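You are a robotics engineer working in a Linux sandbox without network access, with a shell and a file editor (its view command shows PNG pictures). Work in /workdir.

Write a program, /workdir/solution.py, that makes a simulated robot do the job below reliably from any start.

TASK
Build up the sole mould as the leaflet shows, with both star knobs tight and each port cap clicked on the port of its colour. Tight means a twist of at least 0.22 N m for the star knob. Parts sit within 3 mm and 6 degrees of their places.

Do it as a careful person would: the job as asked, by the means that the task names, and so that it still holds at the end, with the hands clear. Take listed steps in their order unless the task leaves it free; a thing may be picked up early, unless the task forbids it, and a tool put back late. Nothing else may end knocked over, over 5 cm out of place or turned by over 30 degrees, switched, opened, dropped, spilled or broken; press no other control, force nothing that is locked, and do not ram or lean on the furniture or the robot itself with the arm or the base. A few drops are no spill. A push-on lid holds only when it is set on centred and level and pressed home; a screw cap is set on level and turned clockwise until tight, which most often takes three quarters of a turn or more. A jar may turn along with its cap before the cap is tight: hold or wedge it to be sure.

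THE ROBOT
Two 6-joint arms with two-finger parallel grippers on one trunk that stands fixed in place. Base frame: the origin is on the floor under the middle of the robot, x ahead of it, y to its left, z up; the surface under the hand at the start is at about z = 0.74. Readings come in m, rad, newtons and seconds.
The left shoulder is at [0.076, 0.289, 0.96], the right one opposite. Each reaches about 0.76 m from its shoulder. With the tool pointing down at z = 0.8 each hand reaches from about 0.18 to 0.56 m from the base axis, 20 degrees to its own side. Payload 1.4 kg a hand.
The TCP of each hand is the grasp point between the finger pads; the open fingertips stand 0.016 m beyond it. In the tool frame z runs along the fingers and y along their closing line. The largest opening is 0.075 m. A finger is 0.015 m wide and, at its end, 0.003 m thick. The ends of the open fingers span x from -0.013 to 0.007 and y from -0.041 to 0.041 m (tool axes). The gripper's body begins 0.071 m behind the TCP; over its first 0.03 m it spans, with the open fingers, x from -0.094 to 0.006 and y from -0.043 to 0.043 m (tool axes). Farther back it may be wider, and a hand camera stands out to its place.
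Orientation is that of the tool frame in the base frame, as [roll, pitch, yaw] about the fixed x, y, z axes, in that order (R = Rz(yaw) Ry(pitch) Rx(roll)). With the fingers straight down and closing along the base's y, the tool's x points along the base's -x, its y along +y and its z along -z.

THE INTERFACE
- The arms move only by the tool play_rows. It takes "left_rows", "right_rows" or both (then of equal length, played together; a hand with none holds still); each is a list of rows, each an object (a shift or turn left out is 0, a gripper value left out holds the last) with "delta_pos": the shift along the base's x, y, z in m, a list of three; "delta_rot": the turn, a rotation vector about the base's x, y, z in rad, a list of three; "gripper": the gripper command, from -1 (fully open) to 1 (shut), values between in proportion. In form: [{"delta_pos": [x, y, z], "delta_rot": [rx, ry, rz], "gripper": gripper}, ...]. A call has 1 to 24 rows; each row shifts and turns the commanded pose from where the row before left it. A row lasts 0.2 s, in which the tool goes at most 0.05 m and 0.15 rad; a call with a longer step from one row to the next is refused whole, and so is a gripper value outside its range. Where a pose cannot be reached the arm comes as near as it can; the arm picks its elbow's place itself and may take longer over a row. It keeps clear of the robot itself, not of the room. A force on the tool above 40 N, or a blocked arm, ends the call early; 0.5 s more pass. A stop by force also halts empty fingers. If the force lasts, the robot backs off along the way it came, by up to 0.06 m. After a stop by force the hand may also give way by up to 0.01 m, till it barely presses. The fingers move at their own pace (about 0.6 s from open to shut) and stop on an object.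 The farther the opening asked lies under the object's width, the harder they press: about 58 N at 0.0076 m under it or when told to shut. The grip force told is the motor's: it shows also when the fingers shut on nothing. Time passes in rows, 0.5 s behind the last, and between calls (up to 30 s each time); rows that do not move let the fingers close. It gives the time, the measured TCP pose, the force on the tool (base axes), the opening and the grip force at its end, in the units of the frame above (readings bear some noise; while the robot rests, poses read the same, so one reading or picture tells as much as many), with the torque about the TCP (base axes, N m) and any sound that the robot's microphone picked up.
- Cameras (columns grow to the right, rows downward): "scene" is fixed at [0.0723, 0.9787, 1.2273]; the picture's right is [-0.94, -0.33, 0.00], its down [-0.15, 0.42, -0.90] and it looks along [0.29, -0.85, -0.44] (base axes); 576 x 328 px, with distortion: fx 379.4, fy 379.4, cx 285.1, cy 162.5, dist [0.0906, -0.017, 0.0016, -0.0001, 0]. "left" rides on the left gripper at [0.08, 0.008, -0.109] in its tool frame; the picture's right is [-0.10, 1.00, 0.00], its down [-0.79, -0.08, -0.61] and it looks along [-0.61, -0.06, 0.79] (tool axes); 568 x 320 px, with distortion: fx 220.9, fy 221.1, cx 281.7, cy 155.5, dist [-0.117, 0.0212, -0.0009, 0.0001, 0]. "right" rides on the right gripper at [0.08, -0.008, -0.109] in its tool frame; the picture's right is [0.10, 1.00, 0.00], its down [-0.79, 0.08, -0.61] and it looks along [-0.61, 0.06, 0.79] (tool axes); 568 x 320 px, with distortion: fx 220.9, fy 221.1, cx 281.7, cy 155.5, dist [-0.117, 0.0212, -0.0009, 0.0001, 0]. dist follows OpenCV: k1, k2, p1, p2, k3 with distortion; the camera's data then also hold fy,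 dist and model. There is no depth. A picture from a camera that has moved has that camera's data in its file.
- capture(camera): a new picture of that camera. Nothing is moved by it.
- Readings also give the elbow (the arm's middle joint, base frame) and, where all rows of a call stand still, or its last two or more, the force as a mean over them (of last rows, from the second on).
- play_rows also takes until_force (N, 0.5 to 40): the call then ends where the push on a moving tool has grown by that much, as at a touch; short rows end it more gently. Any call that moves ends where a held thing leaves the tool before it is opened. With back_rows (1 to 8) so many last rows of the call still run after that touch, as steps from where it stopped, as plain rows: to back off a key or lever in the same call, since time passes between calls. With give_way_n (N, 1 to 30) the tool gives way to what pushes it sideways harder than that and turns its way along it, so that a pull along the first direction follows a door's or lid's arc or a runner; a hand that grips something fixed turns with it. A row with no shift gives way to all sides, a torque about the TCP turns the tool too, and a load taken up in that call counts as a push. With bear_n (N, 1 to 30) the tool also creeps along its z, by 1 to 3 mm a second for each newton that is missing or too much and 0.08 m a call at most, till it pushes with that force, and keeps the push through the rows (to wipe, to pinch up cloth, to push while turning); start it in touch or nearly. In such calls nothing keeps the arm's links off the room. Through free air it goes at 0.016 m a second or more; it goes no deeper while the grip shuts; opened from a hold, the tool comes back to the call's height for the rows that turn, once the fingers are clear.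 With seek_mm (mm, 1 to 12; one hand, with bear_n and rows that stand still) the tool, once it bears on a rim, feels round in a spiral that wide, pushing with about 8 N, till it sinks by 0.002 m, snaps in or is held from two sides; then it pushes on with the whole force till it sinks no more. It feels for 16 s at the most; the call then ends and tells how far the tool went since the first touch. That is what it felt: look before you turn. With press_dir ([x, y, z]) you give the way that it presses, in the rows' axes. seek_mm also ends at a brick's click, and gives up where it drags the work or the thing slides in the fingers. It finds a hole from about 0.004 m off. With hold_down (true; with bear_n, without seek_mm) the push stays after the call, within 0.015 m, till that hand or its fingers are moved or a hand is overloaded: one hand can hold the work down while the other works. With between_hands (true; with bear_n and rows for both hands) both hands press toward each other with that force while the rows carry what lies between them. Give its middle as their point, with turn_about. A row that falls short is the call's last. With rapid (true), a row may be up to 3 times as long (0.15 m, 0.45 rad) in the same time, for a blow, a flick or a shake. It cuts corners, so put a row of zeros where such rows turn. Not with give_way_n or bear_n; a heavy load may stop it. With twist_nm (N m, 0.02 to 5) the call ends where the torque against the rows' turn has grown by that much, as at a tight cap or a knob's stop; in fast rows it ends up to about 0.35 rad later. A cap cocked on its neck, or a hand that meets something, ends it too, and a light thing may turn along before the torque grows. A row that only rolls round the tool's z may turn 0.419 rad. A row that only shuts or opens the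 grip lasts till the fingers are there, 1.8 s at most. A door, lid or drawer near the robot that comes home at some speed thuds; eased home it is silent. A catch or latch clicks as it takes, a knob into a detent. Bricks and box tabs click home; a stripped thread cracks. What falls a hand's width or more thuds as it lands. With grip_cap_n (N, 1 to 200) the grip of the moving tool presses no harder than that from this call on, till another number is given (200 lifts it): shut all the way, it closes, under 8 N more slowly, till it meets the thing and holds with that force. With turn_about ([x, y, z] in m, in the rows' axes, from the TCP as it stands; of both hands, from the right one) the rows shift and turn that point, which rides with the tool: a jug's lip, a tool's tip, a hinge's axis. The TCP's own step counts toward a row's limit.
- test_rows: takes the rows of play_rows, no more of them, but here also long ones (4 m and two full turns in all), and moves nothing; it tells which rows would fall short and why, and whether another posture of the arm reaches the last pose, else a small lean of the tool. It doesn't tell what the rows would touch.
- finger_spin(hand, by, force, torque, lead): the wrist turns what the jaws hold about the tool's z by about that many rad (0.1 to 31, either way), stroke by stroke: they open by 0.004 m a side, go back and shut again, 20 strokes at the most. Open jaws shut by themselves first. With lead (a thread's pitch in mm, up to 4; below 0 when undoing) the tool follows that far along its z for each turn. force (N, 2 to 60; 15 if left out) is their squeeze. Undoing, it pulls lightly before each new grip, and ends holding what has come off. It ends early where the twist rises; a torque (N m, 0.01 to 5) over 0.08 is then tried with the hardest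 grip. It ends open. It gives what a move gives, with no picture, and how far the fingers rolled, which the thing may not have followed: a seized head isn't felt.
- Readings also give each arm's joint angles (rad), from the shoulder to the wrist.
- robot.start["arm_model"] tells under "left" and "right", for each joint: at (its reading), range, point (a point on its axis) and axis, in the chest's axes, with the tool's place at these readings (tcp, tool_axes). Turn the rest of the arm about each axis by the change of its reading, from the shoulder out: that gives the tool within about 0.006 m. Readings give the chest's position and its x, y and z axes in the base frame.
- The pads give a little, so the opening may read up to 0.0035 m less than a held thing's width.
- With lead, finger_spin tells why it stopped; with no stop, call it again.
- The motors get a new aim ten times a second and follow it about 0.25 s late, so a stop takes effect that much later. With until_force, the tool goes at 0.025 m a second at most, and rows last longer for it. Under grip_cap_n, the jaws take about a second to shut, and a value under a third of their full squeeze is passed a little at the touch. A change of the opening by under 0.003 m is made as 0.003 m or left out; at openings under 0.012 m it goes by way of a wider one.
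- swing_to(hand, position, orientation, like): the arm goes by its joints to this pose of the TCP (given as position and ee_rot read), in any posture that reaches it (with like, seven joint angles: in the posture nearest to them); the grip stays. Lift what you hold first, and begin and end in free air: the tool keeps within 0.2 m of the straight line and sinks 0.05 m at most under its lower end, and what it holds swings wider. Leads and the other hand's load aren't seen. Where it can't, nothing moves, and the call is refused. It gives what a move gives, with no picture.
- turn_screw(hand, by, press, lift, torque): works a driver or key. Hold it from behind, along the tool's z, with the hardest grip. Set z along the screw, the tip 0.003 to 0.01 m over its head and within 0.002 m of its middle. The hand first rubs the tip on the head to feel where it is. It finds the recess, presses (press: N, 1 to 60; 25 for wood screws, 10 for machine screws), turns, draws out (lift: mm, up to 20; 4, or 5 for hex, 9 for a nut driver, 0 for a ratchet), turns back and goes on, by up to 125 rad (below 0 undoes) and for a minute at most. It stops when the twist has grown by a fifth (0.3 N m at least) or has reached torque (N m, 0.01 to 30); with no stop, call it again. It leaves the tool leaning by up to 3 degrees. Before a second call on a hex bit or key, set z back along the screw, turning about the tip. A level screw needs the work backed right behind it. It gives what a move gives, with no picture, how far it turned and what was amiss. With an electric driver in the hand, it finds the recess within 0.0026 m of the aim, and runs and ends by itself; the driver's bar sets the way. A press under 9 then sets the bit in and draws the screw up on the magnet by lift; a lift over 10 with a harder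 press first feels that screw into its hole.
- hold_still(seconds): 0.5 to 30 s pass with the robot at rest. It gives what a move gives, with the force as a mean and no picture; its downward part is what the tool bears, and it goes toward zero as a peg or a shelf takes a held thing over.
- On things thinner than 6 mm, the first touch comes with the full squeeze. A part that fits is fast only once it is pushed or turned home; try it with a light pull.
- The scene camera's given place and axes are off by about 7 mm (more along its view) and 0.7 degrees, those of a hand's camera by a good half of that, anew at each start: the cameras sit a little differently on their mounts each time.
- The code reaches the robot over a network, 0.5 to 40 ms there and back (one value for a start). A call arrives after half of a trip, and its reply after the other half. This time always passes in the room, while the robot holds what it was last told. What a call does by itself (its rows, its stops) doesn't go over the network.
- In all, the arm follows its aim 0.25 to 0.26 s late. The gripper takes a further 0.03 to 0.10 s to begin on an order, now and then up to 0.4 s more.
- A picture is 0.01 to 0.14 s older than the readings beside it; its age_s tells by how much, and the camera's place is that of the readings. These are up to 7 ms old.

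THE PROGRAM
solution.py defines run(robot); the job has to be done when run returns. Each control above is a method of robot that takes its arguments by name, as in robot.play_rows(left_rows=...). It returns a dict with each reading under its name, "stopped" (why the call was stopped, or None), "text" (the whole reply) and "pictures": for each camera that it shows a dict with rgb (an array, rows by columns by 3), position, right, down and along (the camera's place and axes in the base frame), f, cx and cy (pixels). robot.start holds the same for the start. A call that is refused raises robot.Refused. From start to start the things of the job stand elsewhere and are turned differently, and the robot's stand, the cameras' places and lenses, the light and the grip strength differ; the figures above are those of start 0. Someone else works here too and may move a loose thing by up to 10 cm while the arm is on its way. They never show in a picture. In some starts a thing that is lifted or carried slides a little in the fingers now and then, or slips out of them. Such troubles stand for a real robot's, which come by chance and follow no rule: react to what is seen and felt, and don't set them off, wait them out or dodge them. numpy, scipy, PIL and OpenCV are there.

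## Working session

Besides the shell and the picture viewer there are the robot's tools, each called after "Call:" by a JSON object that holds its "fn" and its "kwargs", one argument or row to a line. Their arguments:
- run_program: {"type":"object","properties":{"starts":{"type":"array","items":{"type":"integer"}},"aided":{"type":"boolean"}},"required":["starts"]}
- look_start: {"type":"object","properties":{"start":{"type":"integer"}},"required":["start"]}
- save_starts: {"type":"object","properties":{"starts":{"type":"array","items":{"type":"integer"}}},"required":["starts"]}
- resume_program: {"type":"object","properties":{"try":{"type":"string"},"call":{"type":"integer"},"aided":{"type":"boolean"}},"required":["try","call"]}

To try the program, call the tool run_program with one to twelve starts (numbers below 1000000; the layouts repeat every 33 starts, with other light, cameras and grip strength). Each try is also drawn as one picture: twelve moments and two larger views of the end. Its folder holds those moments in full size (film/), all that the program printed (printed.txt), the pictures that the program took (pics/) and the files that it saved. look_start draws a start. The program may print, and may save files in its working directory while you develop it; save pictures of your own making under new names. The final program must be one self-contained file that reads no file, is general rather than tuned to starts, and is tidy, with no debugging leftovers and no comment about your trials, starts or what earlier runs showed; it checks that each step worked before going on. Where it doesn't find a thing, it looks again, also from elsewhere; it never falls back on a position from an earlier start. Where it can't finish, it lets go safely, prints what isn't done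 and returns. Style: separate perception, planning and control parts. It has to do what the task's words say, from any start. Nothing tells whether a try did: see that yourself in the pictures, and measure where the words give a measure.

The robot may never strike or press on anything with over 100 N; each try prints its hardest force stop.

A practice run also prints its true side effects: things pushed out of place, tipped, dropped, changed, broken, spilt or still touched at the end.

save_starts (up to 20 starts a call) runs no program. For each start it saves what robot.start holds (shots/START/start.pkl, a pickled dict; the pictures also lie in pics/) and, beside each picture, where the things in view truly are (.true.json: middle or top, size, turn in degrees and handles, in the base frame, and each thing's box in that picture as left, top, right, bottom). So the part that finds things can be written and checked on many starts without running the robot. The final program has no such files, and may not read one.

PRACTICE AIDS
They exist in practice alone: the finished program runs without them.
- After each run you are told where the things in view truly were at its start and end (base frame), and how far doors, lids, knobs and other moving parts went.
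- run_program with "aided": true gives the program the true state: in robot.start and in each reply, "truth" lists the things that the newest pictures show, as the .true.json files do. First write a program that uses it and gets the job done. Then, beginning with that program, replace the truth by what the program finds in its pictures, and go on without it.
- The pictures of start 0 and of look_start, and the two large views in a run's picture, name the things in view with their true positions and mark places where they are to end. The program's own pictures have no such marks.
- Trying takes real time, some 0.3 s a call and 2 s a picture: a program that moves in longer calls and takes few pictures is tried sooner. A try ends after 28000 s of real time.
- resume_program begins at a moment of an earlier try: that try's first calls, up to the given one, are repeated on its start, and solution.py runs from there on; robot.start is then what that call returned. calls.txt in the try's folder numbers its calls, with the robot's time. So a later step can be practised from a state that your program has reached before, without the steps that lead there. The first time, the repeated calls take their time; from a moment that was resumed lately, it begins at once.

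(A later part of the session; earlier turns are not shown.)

```bash
cd /workdir && head -c 29000 src/e_scene.py
```

```text
# Ranges of log(red / green), log(blue / green) and log(green), all relative to the table's colour.
# A fourth range, where there is one, tells yellow from brown.
PAINTS = {
    'metal': [(-.04, .08), (-.04, .08), (-1., .8)],
    'steel': [(-.04, .2), (-.27, .08), (-1.1, .5)],
    'brass': [(.04, .4), (-1.6, -.3), (-1.7, .5), (-3, -.2)],
    'slate': [(-.11, -.01), (.05, .17), (-1.3, -.4)],
    'black': [(-.06, .09), (-.06, .09), (-3, -.7)],
    'red': [(.65, 2.5), (-.5, .4), (-3, 0)],
    'blue': [(-2, -.35), (.33, 1.5), (-2, .2)],
    'wood': [(.12, .45), (-.42, -.12), (-1.5, .2)],
    'table': [(-.04, .04), (-.04, .04), (-.3, .3)],
    'paper': [(.02, .09), (-.12, -.025), (-.5, .4)],
}


def likeness(colours, paint):
    """How well colours, taken relative to the table's, match a paint: from 0 to 1."""
    red, green, blue = np.moveaxis(np.log(colours + .02), -1, 0)
    values = red - green, blue - green, green, 3 * red + 2 * blue - 5 * green
    return np.exp(-.5 * sum(((value - np.clip(value, low, high)) / min((high - low) / 4, .1)) ** 2
                            for value, (low, high) in zip(values, PAINTS[paint])))


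def slots(colours):
    """How much a top view shows thin dark lines on a lighter ground: from 0 to 1."""
    grey = colours[..., 1]
    ground = cv2.morphologyEx(grey, cv2.MORPH_CLOSE, np.ones((3, 3)))
    return np.clip(6 * (1 - grey / (ground + .02)) - .4, 0, 1)


def end_evidence(view, kind, T, blockers):
    """How clearly a picture shows the spotted and the plain end of a round part where pose T has them: 1 at best."""
    spotted, plain, radius = kind.ends
    evidence = 0
    for z, other, sign in ((spotted, plain, 1), (plain, spotted, -1)):
        points = apply(T, np.c_[np.vstack([circle(0, 0, 1.2, 4), circle(0, 0, radius, 12)]), np.full(16, z)] * MM)
        away = view.camera[:3, 3] - points[0]
        sharpness = np.sign(z - other) * (T[:3, 2] @ away) / norm(away) ** 2 * radius * MM * view.focal[0]
        if sharpness > 2 and view.shows(points, blockers).mean() > .85:
            colours = np.log(view.sample(view.rgb, view.project(points)[None])[0] + 12.)
            unlike = norm(colours[:4].mean(0) - np.median(colours[4:], 0))
            evidence += sign * np.clip(unlike / .3 - 1, -1, 1) * min(1, (sharpness - 2) / 2.5)
    return evidence


def rod_evidence(view, T, blockers):
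    """How clearly a picture shows a smooth stripe where pose T has a lying pin, and none beyond its ends: 1 at best."""
    axis = apply(T, np.outer(np.arange(-18, 77, 1.25), (0, 0, MM)))
    across = unit(np.cross(T[:3, 2], view.camera[:3, 3] - axis))[:, None] * np.arange(-6.25, 6.3, 1.25)[:, None] * MM
    grey = np.log(view.sample(view.rgb, view.project(axis[:, None] + across)).mean(2) + 12)
    lengthwise, crosswise = ((slope ** 2).mean(1).reshape(-1, 4).mean(1) for slope in np.gradient(grey))
    stripe = np.clip((crosswise - 3 * lengthwise) / (crosswise + lengthwise + .002), 0, 1)
    shown = view.shows(axis[2::4], blockers)
    inner = stripe[4:-4][shown[4:-4]]
    if len(inner) > 5:
        yield max(0, inner.mean() - max((stripe * shown)[:3].mean(), (stripe * shown)[-3:].mean()))


def barrel_is_broken(view, T):
    """Whether a picture shows a sharp step along a held pin in pose T; away from the fingers a true barrel is smooth."""
    eye = apply(inv(T), view.camera[:3, 3])
    margin = 6 + 5 * min(3, abs(eye[2] - 29 * MM) / norm(eye[:2]))
    axis = apply(T, np.outer(np.arange(margin, 58 - margin, .5), (0, 0, MM)))
    across = unit(np.cross(T[:3, 2], view.camera[:3, 3] - axis))[:, None] * np.linspace(-1.5, 1.5, 5)[:, None] * MM
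    colours = np.log(view.sample(view.rgb, view.project(axis[:, None] + across)).mean(1) + 12)
    shown = view.shows(axis, view.blockers) & (norm(axis - view.tool[:3, 3]) > 18 * MM)
    return (norm(colours[4:] - colours[:-4]) * shown[4:] * shown[:-4]).max() > .4


def grid_points(x0, x1, y0, y1, step, z=0.):
    return np.dstack(np.meshgrid(np.arange(x0, x1 + step / 2, step), np.arange(y0, y1 + step / 2, step), z)).reshape(-1, 3)


def outline_template(kind, yaw):
    """Points and weights that match the edge field and the paint of a part lying flat in a top view."""
    T = kind.resting(0, 0, 0, yaw, 0)
    points, tangents = kind.shape.outline(apply(inv(T), (0, 0, 1)))
    edges = np.c_[-doubled((tangents @ T[:3, :3].T)[:, :2]), np.zeros(len(points))] / len(points)
    return apply(T, np.vstack([points, kind.body])), np.vstack([edges, [(0, 0, .2 / len(kind.body))] * len(kind.body)])


def doubt_about(T, point, mm, degrees):
    """A doubt given in the base's axes about a point of a body, as the covariance of the body's twist."""
    A = adjoint(inv(T) @ shift(*apply(T, point)))
    return A @ spread(np.array(mm), np.array(degrees)) @ A.T


class Relief:
    """The height of some bodies above each place of the table."""
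    CORNER, STEP, CELLS = np.array([-.2, -.8]), 2 * MM, (900, 600)

    def __init__(self, bodies):
        self.height = np.full(self.CELLS, TABLE, np.float32)
        for shape, T in bodies:
            for corners in shape.corners:
                points = apply(T, corners)
                cells = np.clip((points[:, :2] - self.CORNER) / self.STEP, 0, np.array(self.CELLS[::-1]) - 1)
                low, high = cells.min(0).astype(int), cells.max(0).astype(int) + 2
                patch = self.height[low[1]:high[1], low[0]:high[0]]
                layer = np.zeros_like(patch)
                cv2.fillConvexPoly(layer, cv2.convexHull(np.int32((cells - low) * 16)), float(points[:, 2].max()), shift=4)
                np.maximum(patch, layer, out=patch)

    def widened(self, margin):
        n = 2 * round(abs(margin) / self.STEP) + 1
        wider = copy.copy(self)
        wider.height = (cv2.dilate if margin > 0 else cv2.erode)(self.height, cv2.getStructuringElement(cv2.MORPH_ELLIPSE, (n, n)))
        return wider

    def at(self, points):
        x, y = (np.clip((points[..., k] - self.CORNER[k]) / self.STEP + .5, 0, self.CELLS[1 - k] - 1).astype(np.int32)
                for k in (0, 1))
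        return self.height[y, x]

    def clearance(self, poses, points):
        """For each pose, the least height of some points of that frame above the relief."""
        points = np.float32(np.c_[points, np.ones(len(points))])
        least = [np.zeros(0)]
        for k in range(0, len(poses), 400):
            placed = (np.float32(poses[k:k + 400, :3]) @ points.T).transpose(0, 2, 1)
            least.append((placed[..., 2] - self.at(placed)).min(1))
        return np.concatenate(least)

    def bears(self, kind, T, margin):
        """Whether a part in that pose lies on the relief, neither in it nor above it, if its place may be off by a margin."""
        corners = apply(T, kind.corners)
        heights = self.at(corners + np.c_[circle(0, 0, margin, 8), np.zeros(8)][:, None])
        gap = corners[:, 2] - heights
        return gap.min() < kind.props[0] + 3 * MM and gap.max(0).min() > (-9 if kind.radius > .02 else -3) * MM

    def levels(self, points):
        """The heights under some points, the most frequent first, without the rare ones."""
        heights, counts = np.unique(self.at(points), return_counts=True)
        return [float(heights[k]) for k in np.argsort(-counts)[:3] if counts[k] > .04 * len(points)]


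class Part:
    """One part of the mould. Its pose is None while it is not known; once seated it follows the base."""

    def __init__(self, kind):
        self.name, self.kind = kind, KINDS[kind]
        self.pose = self.spot = self.seat = self.hand = self.grasp = None
        self.down = None        # the way of its weight in the tool frame when it was last seen held

    @property
    def loose(self):
        return self.pose is not None and self.seat is None and not self.hand

    @property
    def missing(self):
        return self.pose is None and self.seat is None and not self.hand

    def lay(self, T):
        self.pose, self.spot = T, apply(T, self.kind.middle)


class Probe:
    """Scores many places of a part at once against one picture, by its edges and its paint."""

    def __init__(self, view, kind, point, surroundings):
        self.view, self.kind, self.blockers = view, kind, view.blockers + surroundings
        reach = np.array(list(itertools.product((-1, 1), repeat=3))) * (kind.radius + .015)
        image, self.corner = view.crop(view.project(point + reach), 2)
        self.paint = np.float32(likeness(image / view.white, kind.paint))

    def scores(self, T, shifts):
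        edges = Edges(self.view, self.kind.shape, T, self.blockers)
        body = apply(T, self.kind.body[::1 + len(self.kind.body) // 14])
        body = body[self.view.shows(body, self.blockers)]
        if not len(body):
            return np.zeros(len(shifts))
        paint = View.sample(self.paint, self.view.project(body + shifts[:, None]) - self.corner).mean(1)
        return (edges.agreement(np.c_[shifts @ T[:3, :3], 0 * shifts], 1.2) - .2 * len(edges.points)) * paint


SLIDE = np.r_[np.full(3, 6 * MM), np.array([2, 8, 2]) * DEG]       # how far a part may slide in the fingers
Find = namedtuple('Find', 'score pose share paint contrast ends')


class Scene:
    """What is known of the table, and how that is read from the hand cameras' pictures."""
    REGION = (.14, .78, -.46, .8)

    def __init__(self, calibration, kinds):
        self.calibration, self.parts = calibration, [Part(kind) for kind in kinds]
        self.leaflet, self.table, self.whites = None, None, {}
        self.hints = {}     # by kind of part: places and yaws at which a closer look may find a missing one
        self.mishaps = []   # tool poses at which the present step has gone wrong
        self.voids = []     # places at which the fingers have closed on nothing

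    @property
    def base(self):
        return self.calibration.mark('base')

    def pose_of(self, part):
        return part.pose if part.seat is None else self.base @ part.seat

    def fixtures(self, but=None):
        marks = [(LANDMARKS[name], self.calibration.mark(name)) for name in self.calibration.marks]
        return marks + [(p.kind.shape, self.pose_of(p)) for p in self.parts if p.seat is not None and p is not but]

    def bodies(self, but=None):
        return self.fixtures(but) + [(p.kind.shape, p.pose) for p in self.parts if p.loose and p is not but]

    def relief(self, but=None):
        return Relief(self.bodies(but) + [(PLATFORM, np.eye(4))] + [(LEAFLET, self.leaflet)] * (self.leaflet is not None))

    def surroundings(self, point, radius, but=None):
        """The solids near a point that may hide something there."""
        pieces = []
        for shape, T in self.bodies(but):
            pieces += [planes @ inv(T) + (0, 0, 0, .3 * MM) for corners, planes in zip(shape.corners, shape.solids.pieces)
                       if (planes @ np.r_[apply(inv(T), point), 1]).max() < radius + .05]
        return Solids(pieces)

    def locate(self, views):
        for view in views:
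            self.calibration.locate(view)
            view.white = self.whites.get(view.hand)

    # ---- the landmarks, and the calibration that they give -----------------------------

    def calibrate(self, views):
        self.locate(views)
        for hand in HANDS:
            self.sight_fingers([v for v in views if v.hand == hand])
        self.calibration.solve(2, robust=False)
        self.locate(views)
        self.find_base(views)
        self.whites = {hand: self.table_colour([v for v in views if v.hand == hand]) for hand in HANDS}
        self.locate(views)
        self.find_boards(views)
        for _ in range(3):
            del self.calibration.sightings[len(HANDS):]
            for view, name in itertools.product(views, LANDMARKS):
                fit = fit_pose([view], LANDMARKS[name], self.calibration.mark(name), spread(2, .5), reaches=(5, 3, 2, 1.5))
                if fit.hits > max(20, .4 * fit.edges):
                    self.calibration.add(view, name, fit)
            self.calibration.solve(3)
            self.locate(views)
        self.calibration.carry_on(0)
        self.find_leaflet(views)
        self.find_table(views)

    def sight_fingers(self, views):
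        """The fingers stay put in a hand's pictures, while all else changes."""
        view = copy.copy(views[0])
        view.rgb = np.sort([v.rgb for v in views], 0)[int(.8 * len(views))]
        shape, doubt = gripper_shape(view.width), self.calibration.doubt_of(view, 'fingers')
        T = search_pose([view], shape, view.tool, doubt, own_gripper=False)
        self.calibration.add(view, 'fingers', fit_pose([view], shape, T, doubt, own_gripper=False))

    @staticmethod
    def table_colour(views):
        colours = []
        for view in views:
            colour, quality = view.look_at(grid_points(.25, .65, -.35, .6, .01, TABLE)[None])
            colour = colour[quality > 0]
            if len(colour):
                colours.append(np.median(colour[colour[:, 1] >= np.percentile(colour[:, 1], 70)], 0))
        return np.median(colours, 0)

    @staticmethod
    def base_fits(view):
        """Good fits of the base that start from a red and a blue spot at the ports' distance."""
        red, green, blue = np.moveaxis(view.rgb.astype(float), 2, 0)
        spots = []
        for mask in ((red > 1.9 * green) & (red > 1.6 * blue) & (red > 60), (blue > 2 * red) & (blue > 1.4 * green) & (blue > 60)):
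            _, _, stats, middles = cv2.connectedComponentsWithStats(mask.astype(np.uint8))
            spots.append([m for m, area in zip(middles[1:], stats[1:, 4]) if 15 <= area <= 1500])
        for pair in itertools.product(*spots):
            a, b = view.on_plane(pair, TABLE + BASE_HEIGHT * MM)
            if abs(norm(b - a) / norm(np.subtract(*PORTS.values()) * MM) - 1) < .15:
                T = flat(*(a + b) / 2, np.arctan2(*(b - a)[1::-1])) @ shift(y=-PORTS['red'][1] * MM)
                T = search_pose([view], LANDMARKS['base'], T, spread(np.array([4, 4, 12]), np.array([3, 3, 1.5])))
                fit = fit_pose([view], LANDMARKS['base'], T, spread(20, 5), reaches=(6, 4, 3, 2, 1.5))
                if fit.hits > max(80, .75 * fit.edges):
                    yield fit

    def find_base(self, views):
        calibration, shape = self.calibration, LANDMARKS['base']
        fits = {view: fit for view in views for fit in self.base_fits(view)}
        if not fits:
            raise Trouble('the mould base is not in sight')
        best = max(fits.values(), key=lambda fit: fit.hits).pose
        calibration.marks['base'] = flat(*best[:2, 3], TABLE + BASE_HEIGHT * MM, yaw_of(best))
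        for view, fit in fits.items():
            calibration.add(view, 'base', fit)
        calibration.solve(3, robust=False)
        calibration.solve(2)
        shown = {view: len(Edges(view, shape, self.base, view.blockers).points) for view in views if view not in fits}
        for view in sorted((v for v in shown if shown[v] >= 40), key=shown.get, reverse=True):
            calibration.locate(view)
            doubt = calibration.doubt_of(view, 'base')
            T = search_pose([view], shape, self.base, doubt) if np.trace(doubt[:3, :3]) > (2 * MM) ** 2 else self.base
            fit = fit_pose([view], shape, T, 4 * doubt + spread(1, .3), reaches=(5, 3, 2, 1.5))
            if fit.hits > max(30, .6 * fit.edges):
                calibration.add(view, 'base', fit)
                calibration.solve(1)
        calibration.solve(3)

    def find_boards(self, views):
        top = TopView(views, self.REGION, TABLE + BOARD_HEIGHT * MM, 4 * MM)
        channels = top.mean(lambda c: (likeness(c, 'wood')[..., None] > .7) * (c[..., :1] > (0, .75)), 2)
        for name, has_rack in (('parts board', True), ('plates board', False)):
            x, y, _ = LANDMARKS[name].corners[0].max(0)
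            points = grid_points(-x - .026, x + .026, -y - .026, y + .026, top.step)
            inside = (abs(points[:, :2]) < (x, y)).all(1)
            weights = np.c_[np.where(inside, 1, -2), 4 * has_rack * inside * (abs(points[:, 0] - RACK_SPRUE[0] * MM) < .015)]
            score, yaw = top.match(channels, lambda a: (apply(turn(2, a), points), weights),
                                   np.arange(-90, 270 if has_rack else 90, 2) * DEG)
            T = top.peaks(score, yaw, 1, .1)[0][1]
            doubt = doubt_about(T, (0, 0, 0), (8, 8, .01), (.01, .01, 2))
            T = search_pose(views, LANDMARKS[name], T, doubt, blurs=(3, 2))
            T = fit_pose(views, LANDMARKS[name], T, doubt, reaches=(5, 4, 3, 2)).pose
            self.calibration.marks[name] = flat(*T[:2, 3], top.corner[2], yaw_of(T))
            channels[(abs(apply(inv(T), top.points)[..., :2]) < (x + .02, y + .02)).all(-1)] = 0

    def find_leaflet(self, views):
        top = TopView(views, (.4, .85, *self.REGION[2:]), TABLE, 4 * MM)
        points = grid_points(-.03, .03, -.24, .24, top.step)
        weights = np.where((points[:, :1] > 0) & (abs(points[:, 1:2]) < .21), 1., -1.)
        score, yaw = top.match(top.mean(lambda c: likeness(c, 'paper')), lambda a: (apply(turn(2, a), points), weights),
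                               np.arange(-40, 41) * DEG)
        score, T = top.peaks(score, yaw, 1, .1)[0]
        self.leaflet = T if score > .15 * (weights > 0).sum() else None

    def follow(self, view, held=Solids([])):
        """Keeps the calibration up to date with a new picture. Gives the base's pose as that picture shows it."""
        self.locate([view])
        calibration, seen = self.calibration, None
        calibration.carry_on(.004)
        hiding = sum((p.kind.shape.solids.placed(self.pose_of(p), 1.5 * MM) for p in self.parts
                      if not p.hand and self.pose_of(p) is not None), held)
        for name, shape in LANDMARKS.items():
            T, doubt = calibration.mark(name), calibration.doubt_of(view, name)
            fit = fit_pose([view], shape, T, 4 * doubt, hiding, (5, 3, 2, 1.5))
            if fit.hits > max(20, .45 * fit.edges):
                calibration.add(view, name, fit)
                seen = inv(view.camera) @ fit.pose if name == 'base' else seen
        calibration.solve()
        self.locate([view])
        return None if seen is None else view.camera @ seen

    # ---- the loose parts -----------------------------------------------------------------

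    def best_views(self, views, kind, point, surroundings, count=5):
        """A few near views that show a place, from as different sides as there are."""
        probes = point + np.vstack([np.eye(3), -np.eye(3)[:2]]) * .7 * kind.radius * (1, 1, .3)
        worth = {v: v.shows(probes, v.blockers + surroundings).mean() ** 2 / norm(v.camera[:3, 3] - point) ** 2 for v in views}
        chosen = []
        while len(chosen) < count and worth and max(worth.values()) > 0:
            chosen.append(max(worth, key=worth.get))
            del worth[chosen[-1]]
            for view in worth:
                worth[view] *= min(1, .5 + norm(unit(view.camera[:3, 3] - point) - unit(chosen[-1].camera[:3, 3] - point)))
        return chosen

    @staticmethod
    def judge(views, kind, fit, surroundings):
        """Rates a fit by its edges, by the colour within them and by how that colour ends at them."""
        points, inner, steps = apply(fit.pose, kind.body), [[0]], [[0]]
        for view in views:
            def like(pixels):
                return likeness(view.colours(pixels), kind.paint)

            edges = Edges(view, kind.shape, fit.pose, view.blockers + surroundings)
            inner.append(like(view.project(points[view.shows(points, view.blockers + surroundings)])))
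            steps.append(abs(like(edges.pixels + 2 * edges.normals) - like(edges.pixels - 2 * edges.normals)))
        paint, contrast = np.concatenate(inner).mean(), np.concatenate(steps).mean()
        ends = sum(end_evidence(view, kind, fit.pose, view.blockers + surroundings) for view in views) if kind.ends else 0
        hits = fit.hits
        if kind.paint == 'steel' and abs(fit.pose[2, 2]) < .5:
            rods = [rod for view in views for rod in rod_evidence(view, fit.pose, view.blockers + surroundings)]
            hits = .35 * hits + .75 * fit.edges * np.mean(rods or [0])
        return Find((hits - .4 * fit.edges + 10 * ends) * paint, fit.pose, hits / max(fit.edges, 6 + 8 * len(views)), paint, contrast, ends)

    def settle_fit(self, views, kind, T, surroundings, ground):
        """Fits a part that rests near pose T. On uneven ground it may lean."""
        corners = apply(T, kind.corners)
        level = np.ptp(ground.widened(4 * MM).at(corners)) < MM and abs(corners[:, 2].min() - ground.at(corners[0])) < 2 * MM
        finds = [fit_pose(views, kind.shape, T, doubt_about(T, kind.middle, (3, 3, .4), (.4, .4, 8)), surroundings)]
        if not level:
            lean = min(12., .012 / kind.radius / DEG / 2)
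            doubt = doubt_about(T, kind.middle, (2.5, 2.5, 3), (lean, lean, min(5., lean)))
            T = search_pose(views, kind.shape, T, doubt, surroundings, (2.5, 1.5, 1))
            finds.append(fit_pose(views, kind.shape, T, doubt, surroundings, (3, 2, 1.5)))
        flat_find, *leaning = (self.judge(views, kind, fit, surroundings) for fit in finds)
        return leaning[0] if leaning and leaning[0].score > 1.1 * flat_find.score + 2 else flat_find

    def examine(self, views, part, spot, yaw, ground):
        """The best account of a part lying within a centimetre or so of a spot."""
        kind = part.kind
        levels = ground.levels(spot * (1, 1, 0) + grid_points(-1, 1, -1, 1, .25) * min(kind.radius, .04))
        point = np.r_[spot[:2], levels[0] + kind.middle[2]]
        surroundings = self.surroundings(point, kind.radius, part)
        views = self.best_views(views, kind, point, surroundings)
        probes = [Probe(view, kind, point, surroundings) for view in views[:3]]
        shifts, step, guesses = grid_points(-12, 12, -12, 12, 1.5) * MM, min(18 * DEG, 4 * MM / kind.radius), []
        shifts = shifts[norm(shifts) < 13.5 * MM]
        for level, prop, pitch in itertools.product(levels if views else [], kind.props, kind.rests):
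            for a in kind.yaws(pitch, step) if yaw is None else yaw + np.add.outer((0, np.pi), (-step, 0, step)).ravel():
                T = kind.resting(*spot[:2], level + prop, a, pitch)
                score = sum(probe.scores(T, shifts) for probe in probes)
                T = shift(*shifts[score.argmax()]) @ T
                if ground.bears(kind, T, 6 * MM):
                    guesses.append((score.max(), pitch, T))
        guesses.sort(key=lambda guess: -guess[0])
        guesses = guesses[:2] + [g for g in guesses[2:] if kind.symmetry == 1 or g[1] not in (guesses[0][1], guesses[1][1])][:1]
        finds = [self.settle_fit(views, kind, T, surroundings, ground) for score, _, T in guesses if score > .6 * guesses[0][0] > 0]
        if kind.ends:
            over = shift(*kind.middle) @ turn(1, np.pi) @ shift(*-kind.middle)
            finds += [self.settle_fit(views, kind, find.pose @ over, surroundings, ground) for find in finds[:1]]
        return max(finds, key=lambda find: find.score, default=None)

    @staticmethod
    def spots(top, kind, free):
        """Places, with yaws where they tell, at which a top view looks like a part of this kind."""
        like = top.mean(lambda colours: likeness(colours, kind.paint))[..., 0]
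        if kind.slotted or kind.paint not in ('metal', 'steel'):
            marks = top.mean(slots)[..., 0] * like * free if kind.slotted else like * free
            size = .3 * kind.radius / top.step
            response = cv2.GaussianBlur(marks, (0, 0), size) - cv2.GaussianBlur(marks, (0, 0), 4 * size)
            peaks = top.peaks(response * free, 0 * response, 4 if kind.slotted else 6, .02)
            yield from ((T[:3, 3], None) for score, T in peaks if score > max(.07, .25 * peaks[0][0]))
        if kind.paint in ('metal', 'steel', 'slate'):
            if kind.paint == 'steel':
                channels = top.mean(lambda colours: np.log(colours[..., 1] + .05))
                stripe = grid_points(-.024, .024, -.004, .004, top.step)
                weights = np.cos(stripe[:, 1:2] / .004 * np.pi)
                weights -= weights.mean()
                template, pitch = lambda yaw: (apply(turn(2, yaw), stripe), 6 * weights / len(stripe)), np.pi / 2
            else:
                channels = np.dstack([top.field * top.free[..., None], like])
                template, pitch = functools.partial(outline_template, kind), 0
            score, yaw = top.match(channels, template, kind.yaws(pitch, 2 * top.step / kind.radius))
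            yield from ((T[:3, 3], yaw_of(T) if kind.symmetry else None)
                        for score, T in top.peaks(score * free, yaw, 5 if kind.paint == 'steel' else 3, .02) if score > .35)

    def top_views(self, views, region, ground):
        """A fine top view for the small parts and a coarse one for the large, without what is known there."""
        broad = ground.widened(-18 * MM).widened(18 * MM)
        tops = [TopView(views, region, TABLE + z * MM, step * MM, broad) for z, step in ((17, 2), (29, 3.5))]
        for top in tops:
            top.free = top.seen & self.on_table(top.points, 0)
            on_base = apply(inv(self.base), top.points)[..., :2] / MM
            top.mould = (abs(on_base) < (141, 81)).all(-1)
            for port in PORTS.values():
                top.free &= norm(on_base - port) > 16
            steps = cv2.morphologyEx(ground.at(top.points), cv2.MORPH_GRADIENT, np.ones((7, 7))) > MM
            top.field = top.mean(lambda colours: edge_field(170 * colours, 1.2), 2)
            top.field *= (np.where(steps, .4, 1) * self.on_table(top.points, .012))[..., None]
        return tops

    def on_table(self, points, margin):
        inside = (points[..., :2] @ self.table[:, :2].T + self.table[:, 2]).max(-1) < -margin
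        if self.leaflet is not None:
            x, y, _ = np.moveaxis(apply(inv(self.leaflet), points), -1, 0)
            inside &= (x < -margin) | (abs(y) > .225 + margin)
        return inside

    def find_table(self, views):
        top = TopView(views, self.REGION, TABLE, 5 * MM)
        bare = top.mean(lambda colours: likeness(colours, 'table'))[..., 0] > .5
        bare = cv2.morphologyEx(np.uint8(bare), cv2.MORPH_OPEN, np.ones((5, 5))) > 0
        marks = [apply(T, shape.corners[0]) for shape, T in self.fixtures()]
        self.table = hull(np.vstack([top.points[bare]] + marks)[:, :2])

    def rack_places(self, name):
        places = {'pin': [(*p, 0) for p in RACK_PINS], 'sprue': [(*RACK_SPRUE, RACK_HEIGHT - 8)]}.get(name, [])
        return [self.calibration.mark('parts board') @ shift(*np.array(p) * MM) for p in places]

    def confirm(self, views, part, T, doubt):
        """Fits a part where it is expected."""
        point = apply(T, part.kind.middle)
        surroundings = self.surroundings(point, part.kind.radius, part)
        views = self.best_views(views, part.kind, point, surroundings)
        return self.judge(views, part.kind, fit_pose(views, part.kind.shape, T, doubt, surroundings), surroundings)

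    @staticmethod
    def slides(part, view):
        """The twists about the point of contact by which a held part may be seen to have slid: along its weight, or any way if it is heavy."""
        kind, grasp = part.kind, part.grasp
        ray = unit(grasp.touch - (inv(view.tool) @ view.camera)[:3, 3])
        moves = [unit(way * (1, 0, 1)) * length * MM for way in (-view.tool[2, :3], part.down) for length in np.arange(-5, 25.1, 1.25)]
        moves = [move for move in moves if norm(np.cross(move, ray)) > max(1.5 * MM, .3 * norm(move))]
        moves += list(np.roll(grid_points(-7.5, 10, -10, 10, 1.25), -1, 1) * MM) if kind.mass or kind.symmetry > 1 else []
        pads = np.roll(grid_points(0, 15, -5, 5, 5), -1, 1) * MM
        moves = [move for move in moves if kind.shape.solids.distance(apply(grasp.tool, pads - move)).min() < MM]
        turns = list(itertools.product((0,), (-2, 0, 2), (-2, 0, 2) if kind.symmetry == 1 else (0,)))
        return np.array([np.r_[move, np.array(angles) * DEG] for move in moves + [np.zeros(3)] for angles in turns])

    def in_hand(self, views, part, doubt):
        """Fits a part between the fingers, once as it was held and once as it may have slid. Poses are in the tool frame.

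        The doubt is about the point of contact. The second find is None unless it is clearly the better one.
        """
        kind, contact, slides = part.kind, part.grasp.held @ part.grasp.contact, self.slides(part, views[0])
        A, back, views = adjoint(part.grasp.contact), inv(part.grasp.contact), [view.from_tool() for view in views]

        def broken(T):
            return part.name == 'pin' and all(barrel_is_broken(view, T) for view in views)

        steady = self.judge(views, kind, fit_pose(views, kind.shape, part.grasp.held, A @ doubt @ A.T), Solids([]))
        guesse
```

```bash
cd /workdir && tail -c +29001 src/e_scene.py
```

```text
s, refuted = [], broken(steady.pose)
        for pitch, spin in itertools.product(np.arange(-18, 19, 6) * DEG if kind.symmetry == 1 else (0,),
                                             kind.yaws(0, 9 * DEG) if kind.symmetry > 1 else (0,)):
            T = contact @ turn(1, pitch) @ back @ turn(2, spin)
            edges = [Edges(view, kind.shape, T, view.blockers) for view in views]
            twists = slides @ adjoint(inv(T) @ contact).T
            score = sum(e.agreement(twists, 1.5) for e in edges) / np.sqrt(sum(len(e.points) for e in edges) + 20)
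            score -= (((slides + (0, 0, 0, 0, pitch, 0)) / SLIDE) ** 2).sum(1) / 10 * (not refuted)
            guesses += [(score[k], T @ from_twist(twists[k])) for k in np.argsort(-score)[:40]]
        T = next((T for _, T in sorted(guesses, key=lambda guess: -guess[0]) if not broken(T)), None)
        if T is None:
            return steady, None
        A = adjoint(inv(T) @ contact)
        slid = self.judge(views, kind, fit_pose(views, kind.shape, T, A @ spread(np.array([.8, .4, .8]), 1.5) @ A.T, reaches=(3, 2, 1.5)), Solids([]))
        better = slid.share > max(steady.share + (.08 if kind.mass else .2), .55) and slid.paint > .8 * steady.paint
        return steady, slid if better or refuted and slid.share > .4 else None

    def on_seat(self, views, part, seat, up_to):
        """Fits a part that stands on its seat or above it; a large one may be cocked. Gives the find and its height over the seat."""
        kind, seat = part.kind, (self.base if len(views) > 1 or views[0].base is None else views[0].base) @ seat
        surroundings = self.surroundings(seat[:3, 3], kind.radius, part)
        guesses = [shift(z=z) @ seat for z in np.arange(0, up_to, 2.5 * MM)]
        for z in np.arange(4 * MM, up_to, 10 * MM) if kind.symmetry == 1 else ():
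            doubt = doubt_about(seat, kind.middle, (.7, .7, 3), np.array([1, 1, .1]) * .3 / kind.radius)
            guesses.append(search_pose(views, kind.shape, shift(z=z) @ seat, doubt, surroundings, (3, 2, 1.5)))
        finds = [self.judge(views, kind, fit_pose(views, kind.shape, T, spread(np.array([.4, .4, 1]), .5), surroundings, (2, 1.5)), surroundings)
                 for T in guesses]
        find = max(finds, key=lambda find: find.share - .1 * (find is not finds[0]))
        return find, (apply(find.pose, kind.middle) - apply(seat, kind.middle))[2]

    def gone(self, views):
        """The loose parts whose places these pictures show bare."""
        for part in self.parts:
            if part.loose:
                points, likes = apply(part.pose, part.kind.body), []
                for view in views:
                    if norm(view.camera[:3, 3] - points[0]) < .3 and view.shows(points, view.blockers).all():
                        if view.shows(points, self.surroundings(points.mean(0), .05, part)).mean() > .7:
                            likes.append(likeness(view.colours(view.project(points)), part.kind.paint).mean())
                if likes and max(likes) < .1:
                    yield part

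    def taken(self, kind, T, but=None):
        """Whether something else is known to be there, or nothing at all."""
        points = apply(T, kind.body)
        if sum(norm(void - apply(T, kind.middle)) < kind.radius for void in self.voids) > 1:
            return True
        others = [(p.kind, self.pose_of(p)) for p in self.parts if p is not but and not p.hand and self.pose_of(p) is not None]
        return any((other.shape.solids.placed(U).distance(points) < 0).mean() > .25
                   or (kind.shape.solids.placed(T).distance(apply(U, other.body)) < 0).mean() > .25 for other, U in others)

    def search(self, views, region=REGION, wanted=None):
        """Looks in some pictures for all parts whose place is not known, for the large ones first."""
        ground = Relief(self.fixtures())
        tops = self.top_views(views, region, ground)
        self.debug = []
        for name, kind in sorted(KINDS.items(), key=lambda item: -np.ptp(item[1].corners[:, :2])):
            missing = sorted((p for p in self.parts if p.name == name and p.missing), key=lambda p: p is wanted)
            if not missing:
                continue
            part, top, tried = missing[-1], tops[int(kind.radius > .05)], []
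            self.cover(tops)
            self.assign(missing, [self.confirm(views, part, T, doubt_about(T, (0, 0, 0), (1.5, 1.5, .4), (1.5, 1.5, 1)))
                                  for T in self.rack_places(name)])
            for area in (~top.mould, top.mould):
                for spot, yaw in self.spots(top, kind, top.free & area) if missing or part is wanted else []:
                    good = [f for _, f in tried if f and kind.accepts(f, .1) and not self.taken(kind, f.pose)]
                    if yaw is not None and len(good) >= len(missing):
                        break
                    if not any(norm((apply(f.pose, kind.middle) - spot)[:2]) < .012 for f in good):
                        tried.append((spot, self.examine(views, part, spot, yaw, ground)))
                self.assign(missing, [find for _, find in tried])
            tried.sort(key=lambda t: -t[1].share * t[1].paint if t[1] else -.15)
            self.hints[name] = [(apply(f.pose, kind.middle), yaw_of(f.pose)) if f and f.paint > .3 else (spot, None) for spot, f in tried
                                if (missing or f and kind.accepts(f, -.1)) and not (f and self.taken(kind, f.pose))][:5]

    def cover(self, tops):
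        """Takes the places of the known parts out of the search."""
        for part, top in itertools.product(self.parts, tops):
            if part.loose:
                middle = apply(part.pose, part.kind.middle)
                near = top.free & (norm(top.points - middle) < part.kind.radius + .02)
                top.free[near] = part.kind.shape.solids.placed(part.pose).distance(top.points[near] * (1, 1, 0) + middle * (0, 0, 1)) > 2 * MM

    def assign(self, missing, finds):
        """Gives the best finds to the missing parts of a kind, and takes those off the list."""
        self.debug += [(missing[0].name, f) for f in finds if f and missing]
        for find in sorted(filter(None, finds), key=lambda find: -find.share * min(find.paint, .7) * (1 + find.contrast)):
            if missing and missing[0].kind.accepts(find) and not self.taken(missing[0].kind, find.pose):
                missing.pop().lay(find.pose)
```

```bash
cd /workdir && cat src/f_planning.py
```

```text
# ======================================================================================
# Planning
# ======================================================================================

HOVER = 40 * MM
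CLEARANCE = 14 * MM
GAP = 18 * MM                   # by so much the fingers open wider than a part
CLUTTER = TABLE + 38 * MM       # a part that has not been found may reach this high
STROKE_STEP = .135
STROKE_ROWS = 24
FIRST_TURN = 70 * DEG           # a knob is turned at least this far before it is first let go
SLACKS = np.array([0, 2, 4, 8]) * MM
MARGINS = ((0, np.inf), (2, 5), (5, .6))        # how near the gripper comes to other things (mm), and the price of that
TIGHT_MARGINS = ((-2, np.inf), (0, 3), (2, 1))
TOUCHES = np.array([(0, 0, 3), (0, 0, 8), (0, 0, 11), (0, 0, 13), (3, 0, 13), (-2, 0, 13)]) * MM


class Grasp(namedtuple('Grasp', 'tool touch width opening')):
    """The tool's pose in a part's frame, where in the tool frame the fingers touch, and their gap on and off the part."""

    @property
    def contact(self):
        return self.tool @ shift(*self.touch)

    @property
    def held(self):
        return inv(self.tool)

    @property
    def cost(self):
        return (self.touch[2] / (16 * MM)) ** 2 + abs(self.touch[0]) / (6 * MM)


def closing_skin(width, opening):
    """The opened gripper, and the room that its fingertips sweep as they close on a part of that width."""
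    tips = [skin[skin[:, 2] > 0] for skin in (gripper_skin(width), gripper_skin((width + opening) / 2))]
    return np.vstack([gripper_skin(opening), *tips])


@functools.cache
def grasps_for(kind, gap):
    """The ways to hold a part: each grip, from each direction round the closing line, more or less deep."""
    tumbles, grasps = len(kind.rests) > 1, []
    for grip, width in kind.grips:
        endwise = abs(grip[2, 1]) > .5
        angles = np.arange(-165, 181, 15) if endwise else np.arange(-172.5, 181, 7.5) if tumbles else np.arange(-45, 46, 7.5)
        if endwise and not kind.symmetry:
            angles = (-90, -30, 0, 30, 90)
        opening = min(OPEN, width + gap)
        skins = np.vstack([gripper_skin(opening), gripper_skin(width + 8 * MM)])
        for side, angle, touch in itertools.product((0, np.pi) if kind.symmetry or endwise else (0,), angles, TOUCHES):
            tool = grip @ turn(2, side) @ tool_pose((0, 0, 0), 0, angle * DEG) @ shift(*-touch)
            if kind.shape.solids.distance(apply(tool, skins)).min() > 1.5 * MM:
                grasps.append(Grasp(tool, touch, width, opening))
    return grasps


def spins_of(kind):
    """Turns about its z axis that leave a part as it was."""
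    count = kind.symmetry or 24
    return np.array([turn(2, 2 * np.pi * k / count) for k in range(count)])


def levelled(kind, T):
    """The same pose of a round part, with its y axis level."""
    return T if kind.symmetry or lean_of(T) < 3 * DEG else T @ turn(2, np.arctan2(T[2, 1], T[2, 0]))


class Planner:
    """Rates tool poses and finds ways for the arms, against the scene as it stands. In a tight place it keeps less distance."""

    def __init__(self, scene, but=None, tight=False):
        self.scene, self.calibration = scene, scene.calibration
        self.relief, self.gap = scene.relief(but), 6 * MM if tight else GAP
        self.margins = [(self.relief.widened(margin * MM), price) for margin, price in (TIGHT_MARGINS if tight else MARGINS)]
        self.wide, self.safe = self.relief.widened(12 * MM), self.relief.widened(12 * MM)
        self.safe.height = np.maximum(self.safe.height, CLUTTER)

    def costs(self, hand, tools, skin, hover):
        """What it costs to come down to each of a stack of tool poses; infinite where that cannot be."""
        linkage, flat_tools = self.calibration.linkages[hand], tools.reshape(-1, 4, 4)
        tilt = np.arccos(np.clip(-flat_tools[:, 2, 2], -1, 1))
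        roll = abs(flat_tools[:, 2, 1])
        cost = np.where((tilt < 61 * DEG) & (roll < .4), (tilt / (35 * DEG)) ** 2 + 2 * roll, np.inf)
        ok = np.isfinite(cost)
        cost[ok] += np.maximum(*(linkage.strain(self.calibration.angles(hand, shift(z=lift) @ flat_tools[ok])) for lift in (0, hover)))
        tips = skin[:, 2] > -12 * MM
        for relief, price in self.margins:
            ok = np.isfinite(cost)
            room = np.minimum((relief.clearance(flat_tools[ok], skin[tips]) - 1.2 * MM) / (1.5 * MM),
                              (relief.clearance(flat_tools[ok], skin[~tips]) - 3 * MM) / (5 * MM))
            cost[ok] += np.where(room > 0, np.maximum(1 - room, 0) ** 2 / len(self.margins), price)
        for T in self.scene.mishaps:
            near = norm((flat_tools[:, :3, 3] - T[:3, 3]) * (1, 1, .25)) < .02
            cost += 2.5 * near * (np.tensordot(flat_tools[:, :3, :3], T[:3, :3]) > 1 + 2 * np.cos(20 * DEG))
        return cost.reshape(tools.shape[:-2])

    def room(self, hand, postures, points):
        tools = np.array([self.calibration.true_frames(hand, q, 0)[-1] for q in postures])
        return self.safe.clearance(tools, points).min()

    def way(self, hand, start, goal, points, clearance):
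        """Postures that lead up from one posture, then over everything to another; points ride on the tool."""
        raised = self.calibration.linkages[hand].raised
        lifts = [next((h for h in np.arange(0, .16, .01) if self.room(hand, [raised(q, h)], points) > clearance), .1)
                 for q in (start, goal)]
        most, best = 0, None
        for more, detour in itertools.product(np.arange(0, .15, .02), (False, True)):
            up, down = ([raised(q, h) for h in np.linspace(0, lift + more, 1 + int(np.ceil((lift + more) / .03)))]
                        for q, lift in zip((start, goal), lifts))
            middle = [np.r_[q[0], .25, 1.5, 1.2, q[4:]] for q in (up[-1], down[-1])] * detour
            across = [up[-1], *middle, down[-1]]
            room = self.room(hand, np.vstack([np.linspace(a, b, 3 + int(norm(b - a) / .06)) for a, b in zip(across, across[1:])]), points)
            if room > most:
                most, best = room, (up[1:], middle + down[::-1])
            if room > clearance:
                break
        if best is None:
            self.scene.mishaps.append(self.calibration.true_frames(hand, goal, 0)[-1])
            raise Trouble(f'no clear way for the {hand} arm')
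        return best

    def poke(self, point, opening):
        """The hand and the tool pose with which to set the fingertips on a point."""
        tips = [(tilt, (FINGER[0, 2 if tilt > 0 else 1] if tilt else FINGER[0, 1:3].mean(), 0, FINGER[0, 0])) for tilt in range(-10, 41, 10)]
        tools = np.array([tool_pose(point, yaw * DEG, tilt * DEG) @ shift(*-np.array(tip) * MM) for yaw in range(0, 360, 15) for tilt, tip in tips])
        costs = {hand: self.costs(hand, shift(z=6 * MM) @ tools, gripper_skin(opening), hover=25 * MM) for hand in HANDS}
        hand = min(HANDS, key=lambda hand: costs[hand].min())
        if not np.isfinite(costs[hand].min()):
            raise Trouble('no room for the fingertips')
        return hand, tools[costs[hand].argmin()]

    def stroke(self, kind, seat):
        """The hand and its tool poses, in the seat's frame, for the longest clockwise turn that it can give a knob."""
        (grip, width), best = kind.grips[0], (-np.inf, None, None)
        for hand, tilt in itertools.product(HANDS, np.arange(-10, 41, 10) * DEG):
            tools = np.array([tool_pose((0, 0, grip[2, 3]), yaw, tilt) @ shift(z=-5 * MM) for yaw in np.arange(0, -4 * np.pi, -STROKE_STEP)])
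            easy = self.costs(hand, seat @ tools, closing_skin(width, width + GAP), hover=15 * MM) < .35 + (tilt / (35 * DEG)) ** 2
            ends = np.flatnonzero(np.diff(np.r_[0, easy, 0])).reshape(-1, 2)
            for first, last in ends:
                if (last - first) * STROKE_STEP - 3 * abs(tilt) > best[0] and last - first > 3:
                    best = (last - first) * STROKE_STEP - 3 * abs(tilt), hand, tools[max(first, (first + last - STROKE_ROWS) // 2):last][:STROKE_ROWS + 1]
        if best[1] is None:
            raise Trouble('no room to turn the knob')
        return best[1:]

    def viewpoints(self, point, distance):
        """Tool poses from which a hand's camera sees a point at about that distance, with their costs."""
        found = []
        for hand, farther in itertools.product(HANDS, (0, .015, .03, .05)):
            camera = self.calibration.mount(hand)
            aims = [shift(*-apply(camera, unit(np.array([x, -.22, 1])) * (distance + farther))) for x in (-.4, 0, .4)]
            tools = np.array([tool_pose(point, yaw * DEG, tilt * DEG) @ aim for aim in aims
                              for yaw in range(0, 360, 15) for tilt in range(-30, 31, 10)])
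            tools = tools[np.isfinite(self.calibration.linkages[hand].strain(self.calibration.angles(hand, tools)))]
            tools = tools[self.safe.clearance(tools, gripper_skin(OPEN)) > CLEARANCE + MM]
            cost = self.costs(hand, tools, gripper_skin(OPEN), hover=0) + farther / .025
            found += [(c, hand, T, unit((T @ camera)[:3, 3] - point)) for c, T in zip(cost, tools) if np.isfinite(c)]
        return found


class Route:
    """How a part gets to its seat: at once, or by way of free spots where it is set down and taken anew."""

    def __init__(self, planner, part, step=None):
        self.planner, self.part, self.kind, self.step = planner, part, part.kind, step
        self.seat = step and planner.scene.base @ shift(z=step.release) @ step.seat
        self.regrasp = 6. if part.name == 'pin' else 3.
        self.grasps = grasps_for(self.kind, planner.gap)
        self.stations, self.onward = [], None

    def rate(self, hand, poses, grasps, slacks=(0,), hover=HOVER):
        """Costs by pose of the part and by grasp; poses is a stack for all grasps, or one for each.

        At a price, the tool may stay higher by one of the slacks.
        """
        tools = poses.reshape(len(poses), -1, 4, 4) @ np.array([g.tool for g in grasps])
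        cost, widths = np.empty(tools.shape[:2]), np.array([g.width for g in grasps])
        for width, opening in {(g.width, g.opening) for g in grasps}:
            alike, skin = widths == width, closing_skin(width, opening)
            cost[:, alike] = np.min([self.planner.costs(hand, shift(z=slack) @ tools[:, alike], skin, hover) + slack / (2 * MM)
                                     for slack in slacks], 0)
        return cost

    def free_spots(self, T):
        """Level places, not too close together, that have room for the part in the attitude of pose T."""
        planner, radius = self.planner, self.kind.radius
        outline = hull(apply(T, self.kind.corners)[:, :2])
        foot = grid_points(-radius, radius, -radius, radius, min(radius / 3, .012))
        foot = foot[(foot[:, :2] @ outline[:, :2].T + outline[:, 2]).max(1) < 4 * MM]
        points, under = self.places, self.places[:, None] + foot
        free = (planner.wide.at(under).max(1) < points[:, 2] + MM) & (self.sunk.at(under).min(1) > points[:, 2] - MM)
        points, spots = points[free], []
        points = points[planner.scene.on_table(points[:, None] + foot, .02).all(1)]
        while len(points) and len(spots) < 8:
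            spots.append(points[0])
            points = points[norm(points - points[0]) > .06]
        return spots

    def list_places(self):
        """Points on the table and the boards; the uncrowded ones between the arms come first."""
        relief = self.planner.relief
        points = grid_points(.24, .56, -.3, .6, .01)
        points[:, 2] = relief.at(points)
        points = points[points[:, 2] < TABLE + (BOARD_HEIGHT + 1) * MM]
        crowding = (relief.at(points[:, None] + grid_points(-.05, .05, -.05, .05, .01)) - points[:, 2:]).clip(0, .03).mean(1)
        self.places = points[np.argsort(norm(points[:, :2] - (.35, 0)) + 30 * crowding)]
        self.sunk = relief.widened(-6 * MM)

    def leaning(self, poses, grasps):
        """By pose and grasp, how a part is let go to come to rest in that pose; it may lean to spare the hand a steep tilt."""
        contacts = np.array([g.contact for g in grasps])
        placed = poses[:, None] @ contacts
        tilt = np.arctan2(-placed[..., 2, 0], -placed[..., 2, 2])
        lean = np.sign(tilt) * np.clip(abs(tilt) - 30 * DEG, 0, self.kind.leeway)
        turns = np.tile(np.eye(4), (*lean.shape, 1, 1))
        turns[..., :3, :3] = Rotation.from_rotvec(lean.reshape(-1, 1) * (0, 1, 0)).as_matrix().reshape(*lean.shape, 3, 3)
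        leant = placed @ turns @ np.linalg.inv(contacts)
        leant[..., 2, 3] = -(leant[..., 2, :3] @ self.kind.corners.T).min(-1)
        return leant

    def put_costs(self, hand, grasps, slacks=(0,)):
        """For each station and grasp, the cost and the pose of setting the part down there."""
        costs, poses = [], []
        for variants, spots in self.stations:
            options = self.leaning(variants, grasps)
            askew = np.arccos(np.clip((options[..., 2, :3] * variants[:, None, 2, :3]).sum(-1), -1, 1))
            for spot in spots:
                cost = self.rate(hand, shift(*spot) @ options, grasps, slacks) + 3 * askew
                costs.append(cost.min(0))
                poses.append(shift(*spot) @ options[cost.argmin(0), np.arange(len(grasps))])
        return np.array(costs), np.array(poses)

    def add_stations(self, pitch):
        """Adds free spots at which the part can rest at that pitch."""
        for yaw in self.kind.yaws(pitch, 30 * DEG if pitch or self.kind.symmetry == 1 else np.pi):
            T = self.kind.resting(0, 0, 0, yaw, pitch)
            self.stations.append((T @ spins_of(self.kind), self.free_spots(T)[:4 if pitch else 8]))

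    def plan_stations(self, pitch):
        """Adds stations, and finds what it costs to go on from each."""
        self.list_places()
        self.add_stations(pitch)
        poses = [shift(*spot) @ variants for variants, spots in self.stations for spot in spots]
        if not poses:
            raise Trouble('no free spot on the table')
        take = {h: np.array([self.rate(h, T, self.grasps).min(0) for T in poses]) + [g.cost for g in self.grasps] for h in HANDS}
        put = {h: self.put_costs(h, self.grasps)[0] for h in HANDS}
        for _ in range(3):
            self.onward = self.regrasp + np.min([(take[h] + self.holding[h]).min(1) for h in HANDS], 0)
            self.holding = {h: np.minimum(self.holding[h], (put[h] + self.onward[:, None]).min(0)) for h in HANDS}

    def seat_costs(self, hand, grasps, slacks=(0,)):
        """Costs by spin and grasp. A push along the fingers is the surest, and only that way can it be a hard one."""
        slant = np.array([np.arccos(np.clip(-g.tool[2, 2], -1, 1)) for g in grasps])
        turns = (0, -FIRST_TURN / 2, -FIRST_TURN) if self.part.name == 'knob' else (0,)
        hover = max(HOVER, self.step.hover - self.step.release)
        costs = [self.rate(hand, self.seat @ turn(2, angle) @ spins_of(self.kind), grasps, slacks, hover) for angle in turns]
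        return np.mean(costs, 0) + (slant / (18 * DEG if self.part.name.endswith('cap') else 30 * DEG)) ** 2

    def pick(self):
        """The cost of the best route, and the hand, the part's pose and the grasp that it begins with."""
        poses = levelled(self.kind, self.part.pose) @ spins_of(self.kind)
        first = {h: self.rate(h, poses, self.grasps) + [g.cost for g in self.grasps] for h in HANDS}
        self.holding = {h: self.seat_costs(h, self.grasps).min(0) for h in HANDS}
        for stops, pitch in enumerate((0, np.pi / 2) if lean_of(self.part.pose) > 45 * DEG else (0,), 1):
            if min((first[h] + self.holding[h]).min() for h in HANDS) > stops * (self.regrasp + 1.5):
                self.plan_stations(pitch)
        hand = min(HANDS, key=lambda h: (first[h] + self.holding[h]).min())
        total = first[hand] + self.holding[hand]
        spin, index = np.unravel_index(total.argmin(), total.shape)
        return total.min(), hand, poses[spin], self.grasps[index]

    def aside(self, hand, grasp):
        """The easiest pose in which to set a held part down on a free spot."""
        self.list_places()
        for pitch in self.kind.rests[::-1] if self.part.name == 'pin' else self.kind.rests:
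            self.add_stations(pitch)
            cost, poses = self.put_costs(hand, [grasp], SLACKS)
            if cost.min(initial=np.inf) < 6:
                break
        if not np.isfinite(cost.min(initial=np.inf)):
            raise Trouble(f'no place to put the {self.part.name}')
        return poses[cost.argmin(), 0]

    def put(self, hand, grasp):
        """Where a held part goes next: whether that is its seat, and its pose there."""
        seat = self.seat_costs(hand, [grasp], SLACKS[:2] if self.step.fastened else SLACKS)[:, 0]
        if not self.stations and not np.isfinite(seat.min()):
            self.plan_stations(0)
        if self.stations:
            cost, poses = self.put_costs(hand, [grasp], SLACKS)
            total = cost[:, 0] + np.minimum(self.onward, 50)
            if total.min() < seat.min():
                return False, poses[total.argmin(), 0]
        if not np.isfinite(seat.min()):
            raise Trouble(f'no place to put the {self.part.name}')
        return True, self.seat @ spins_of(self.kind)[seat.argmin()]
```

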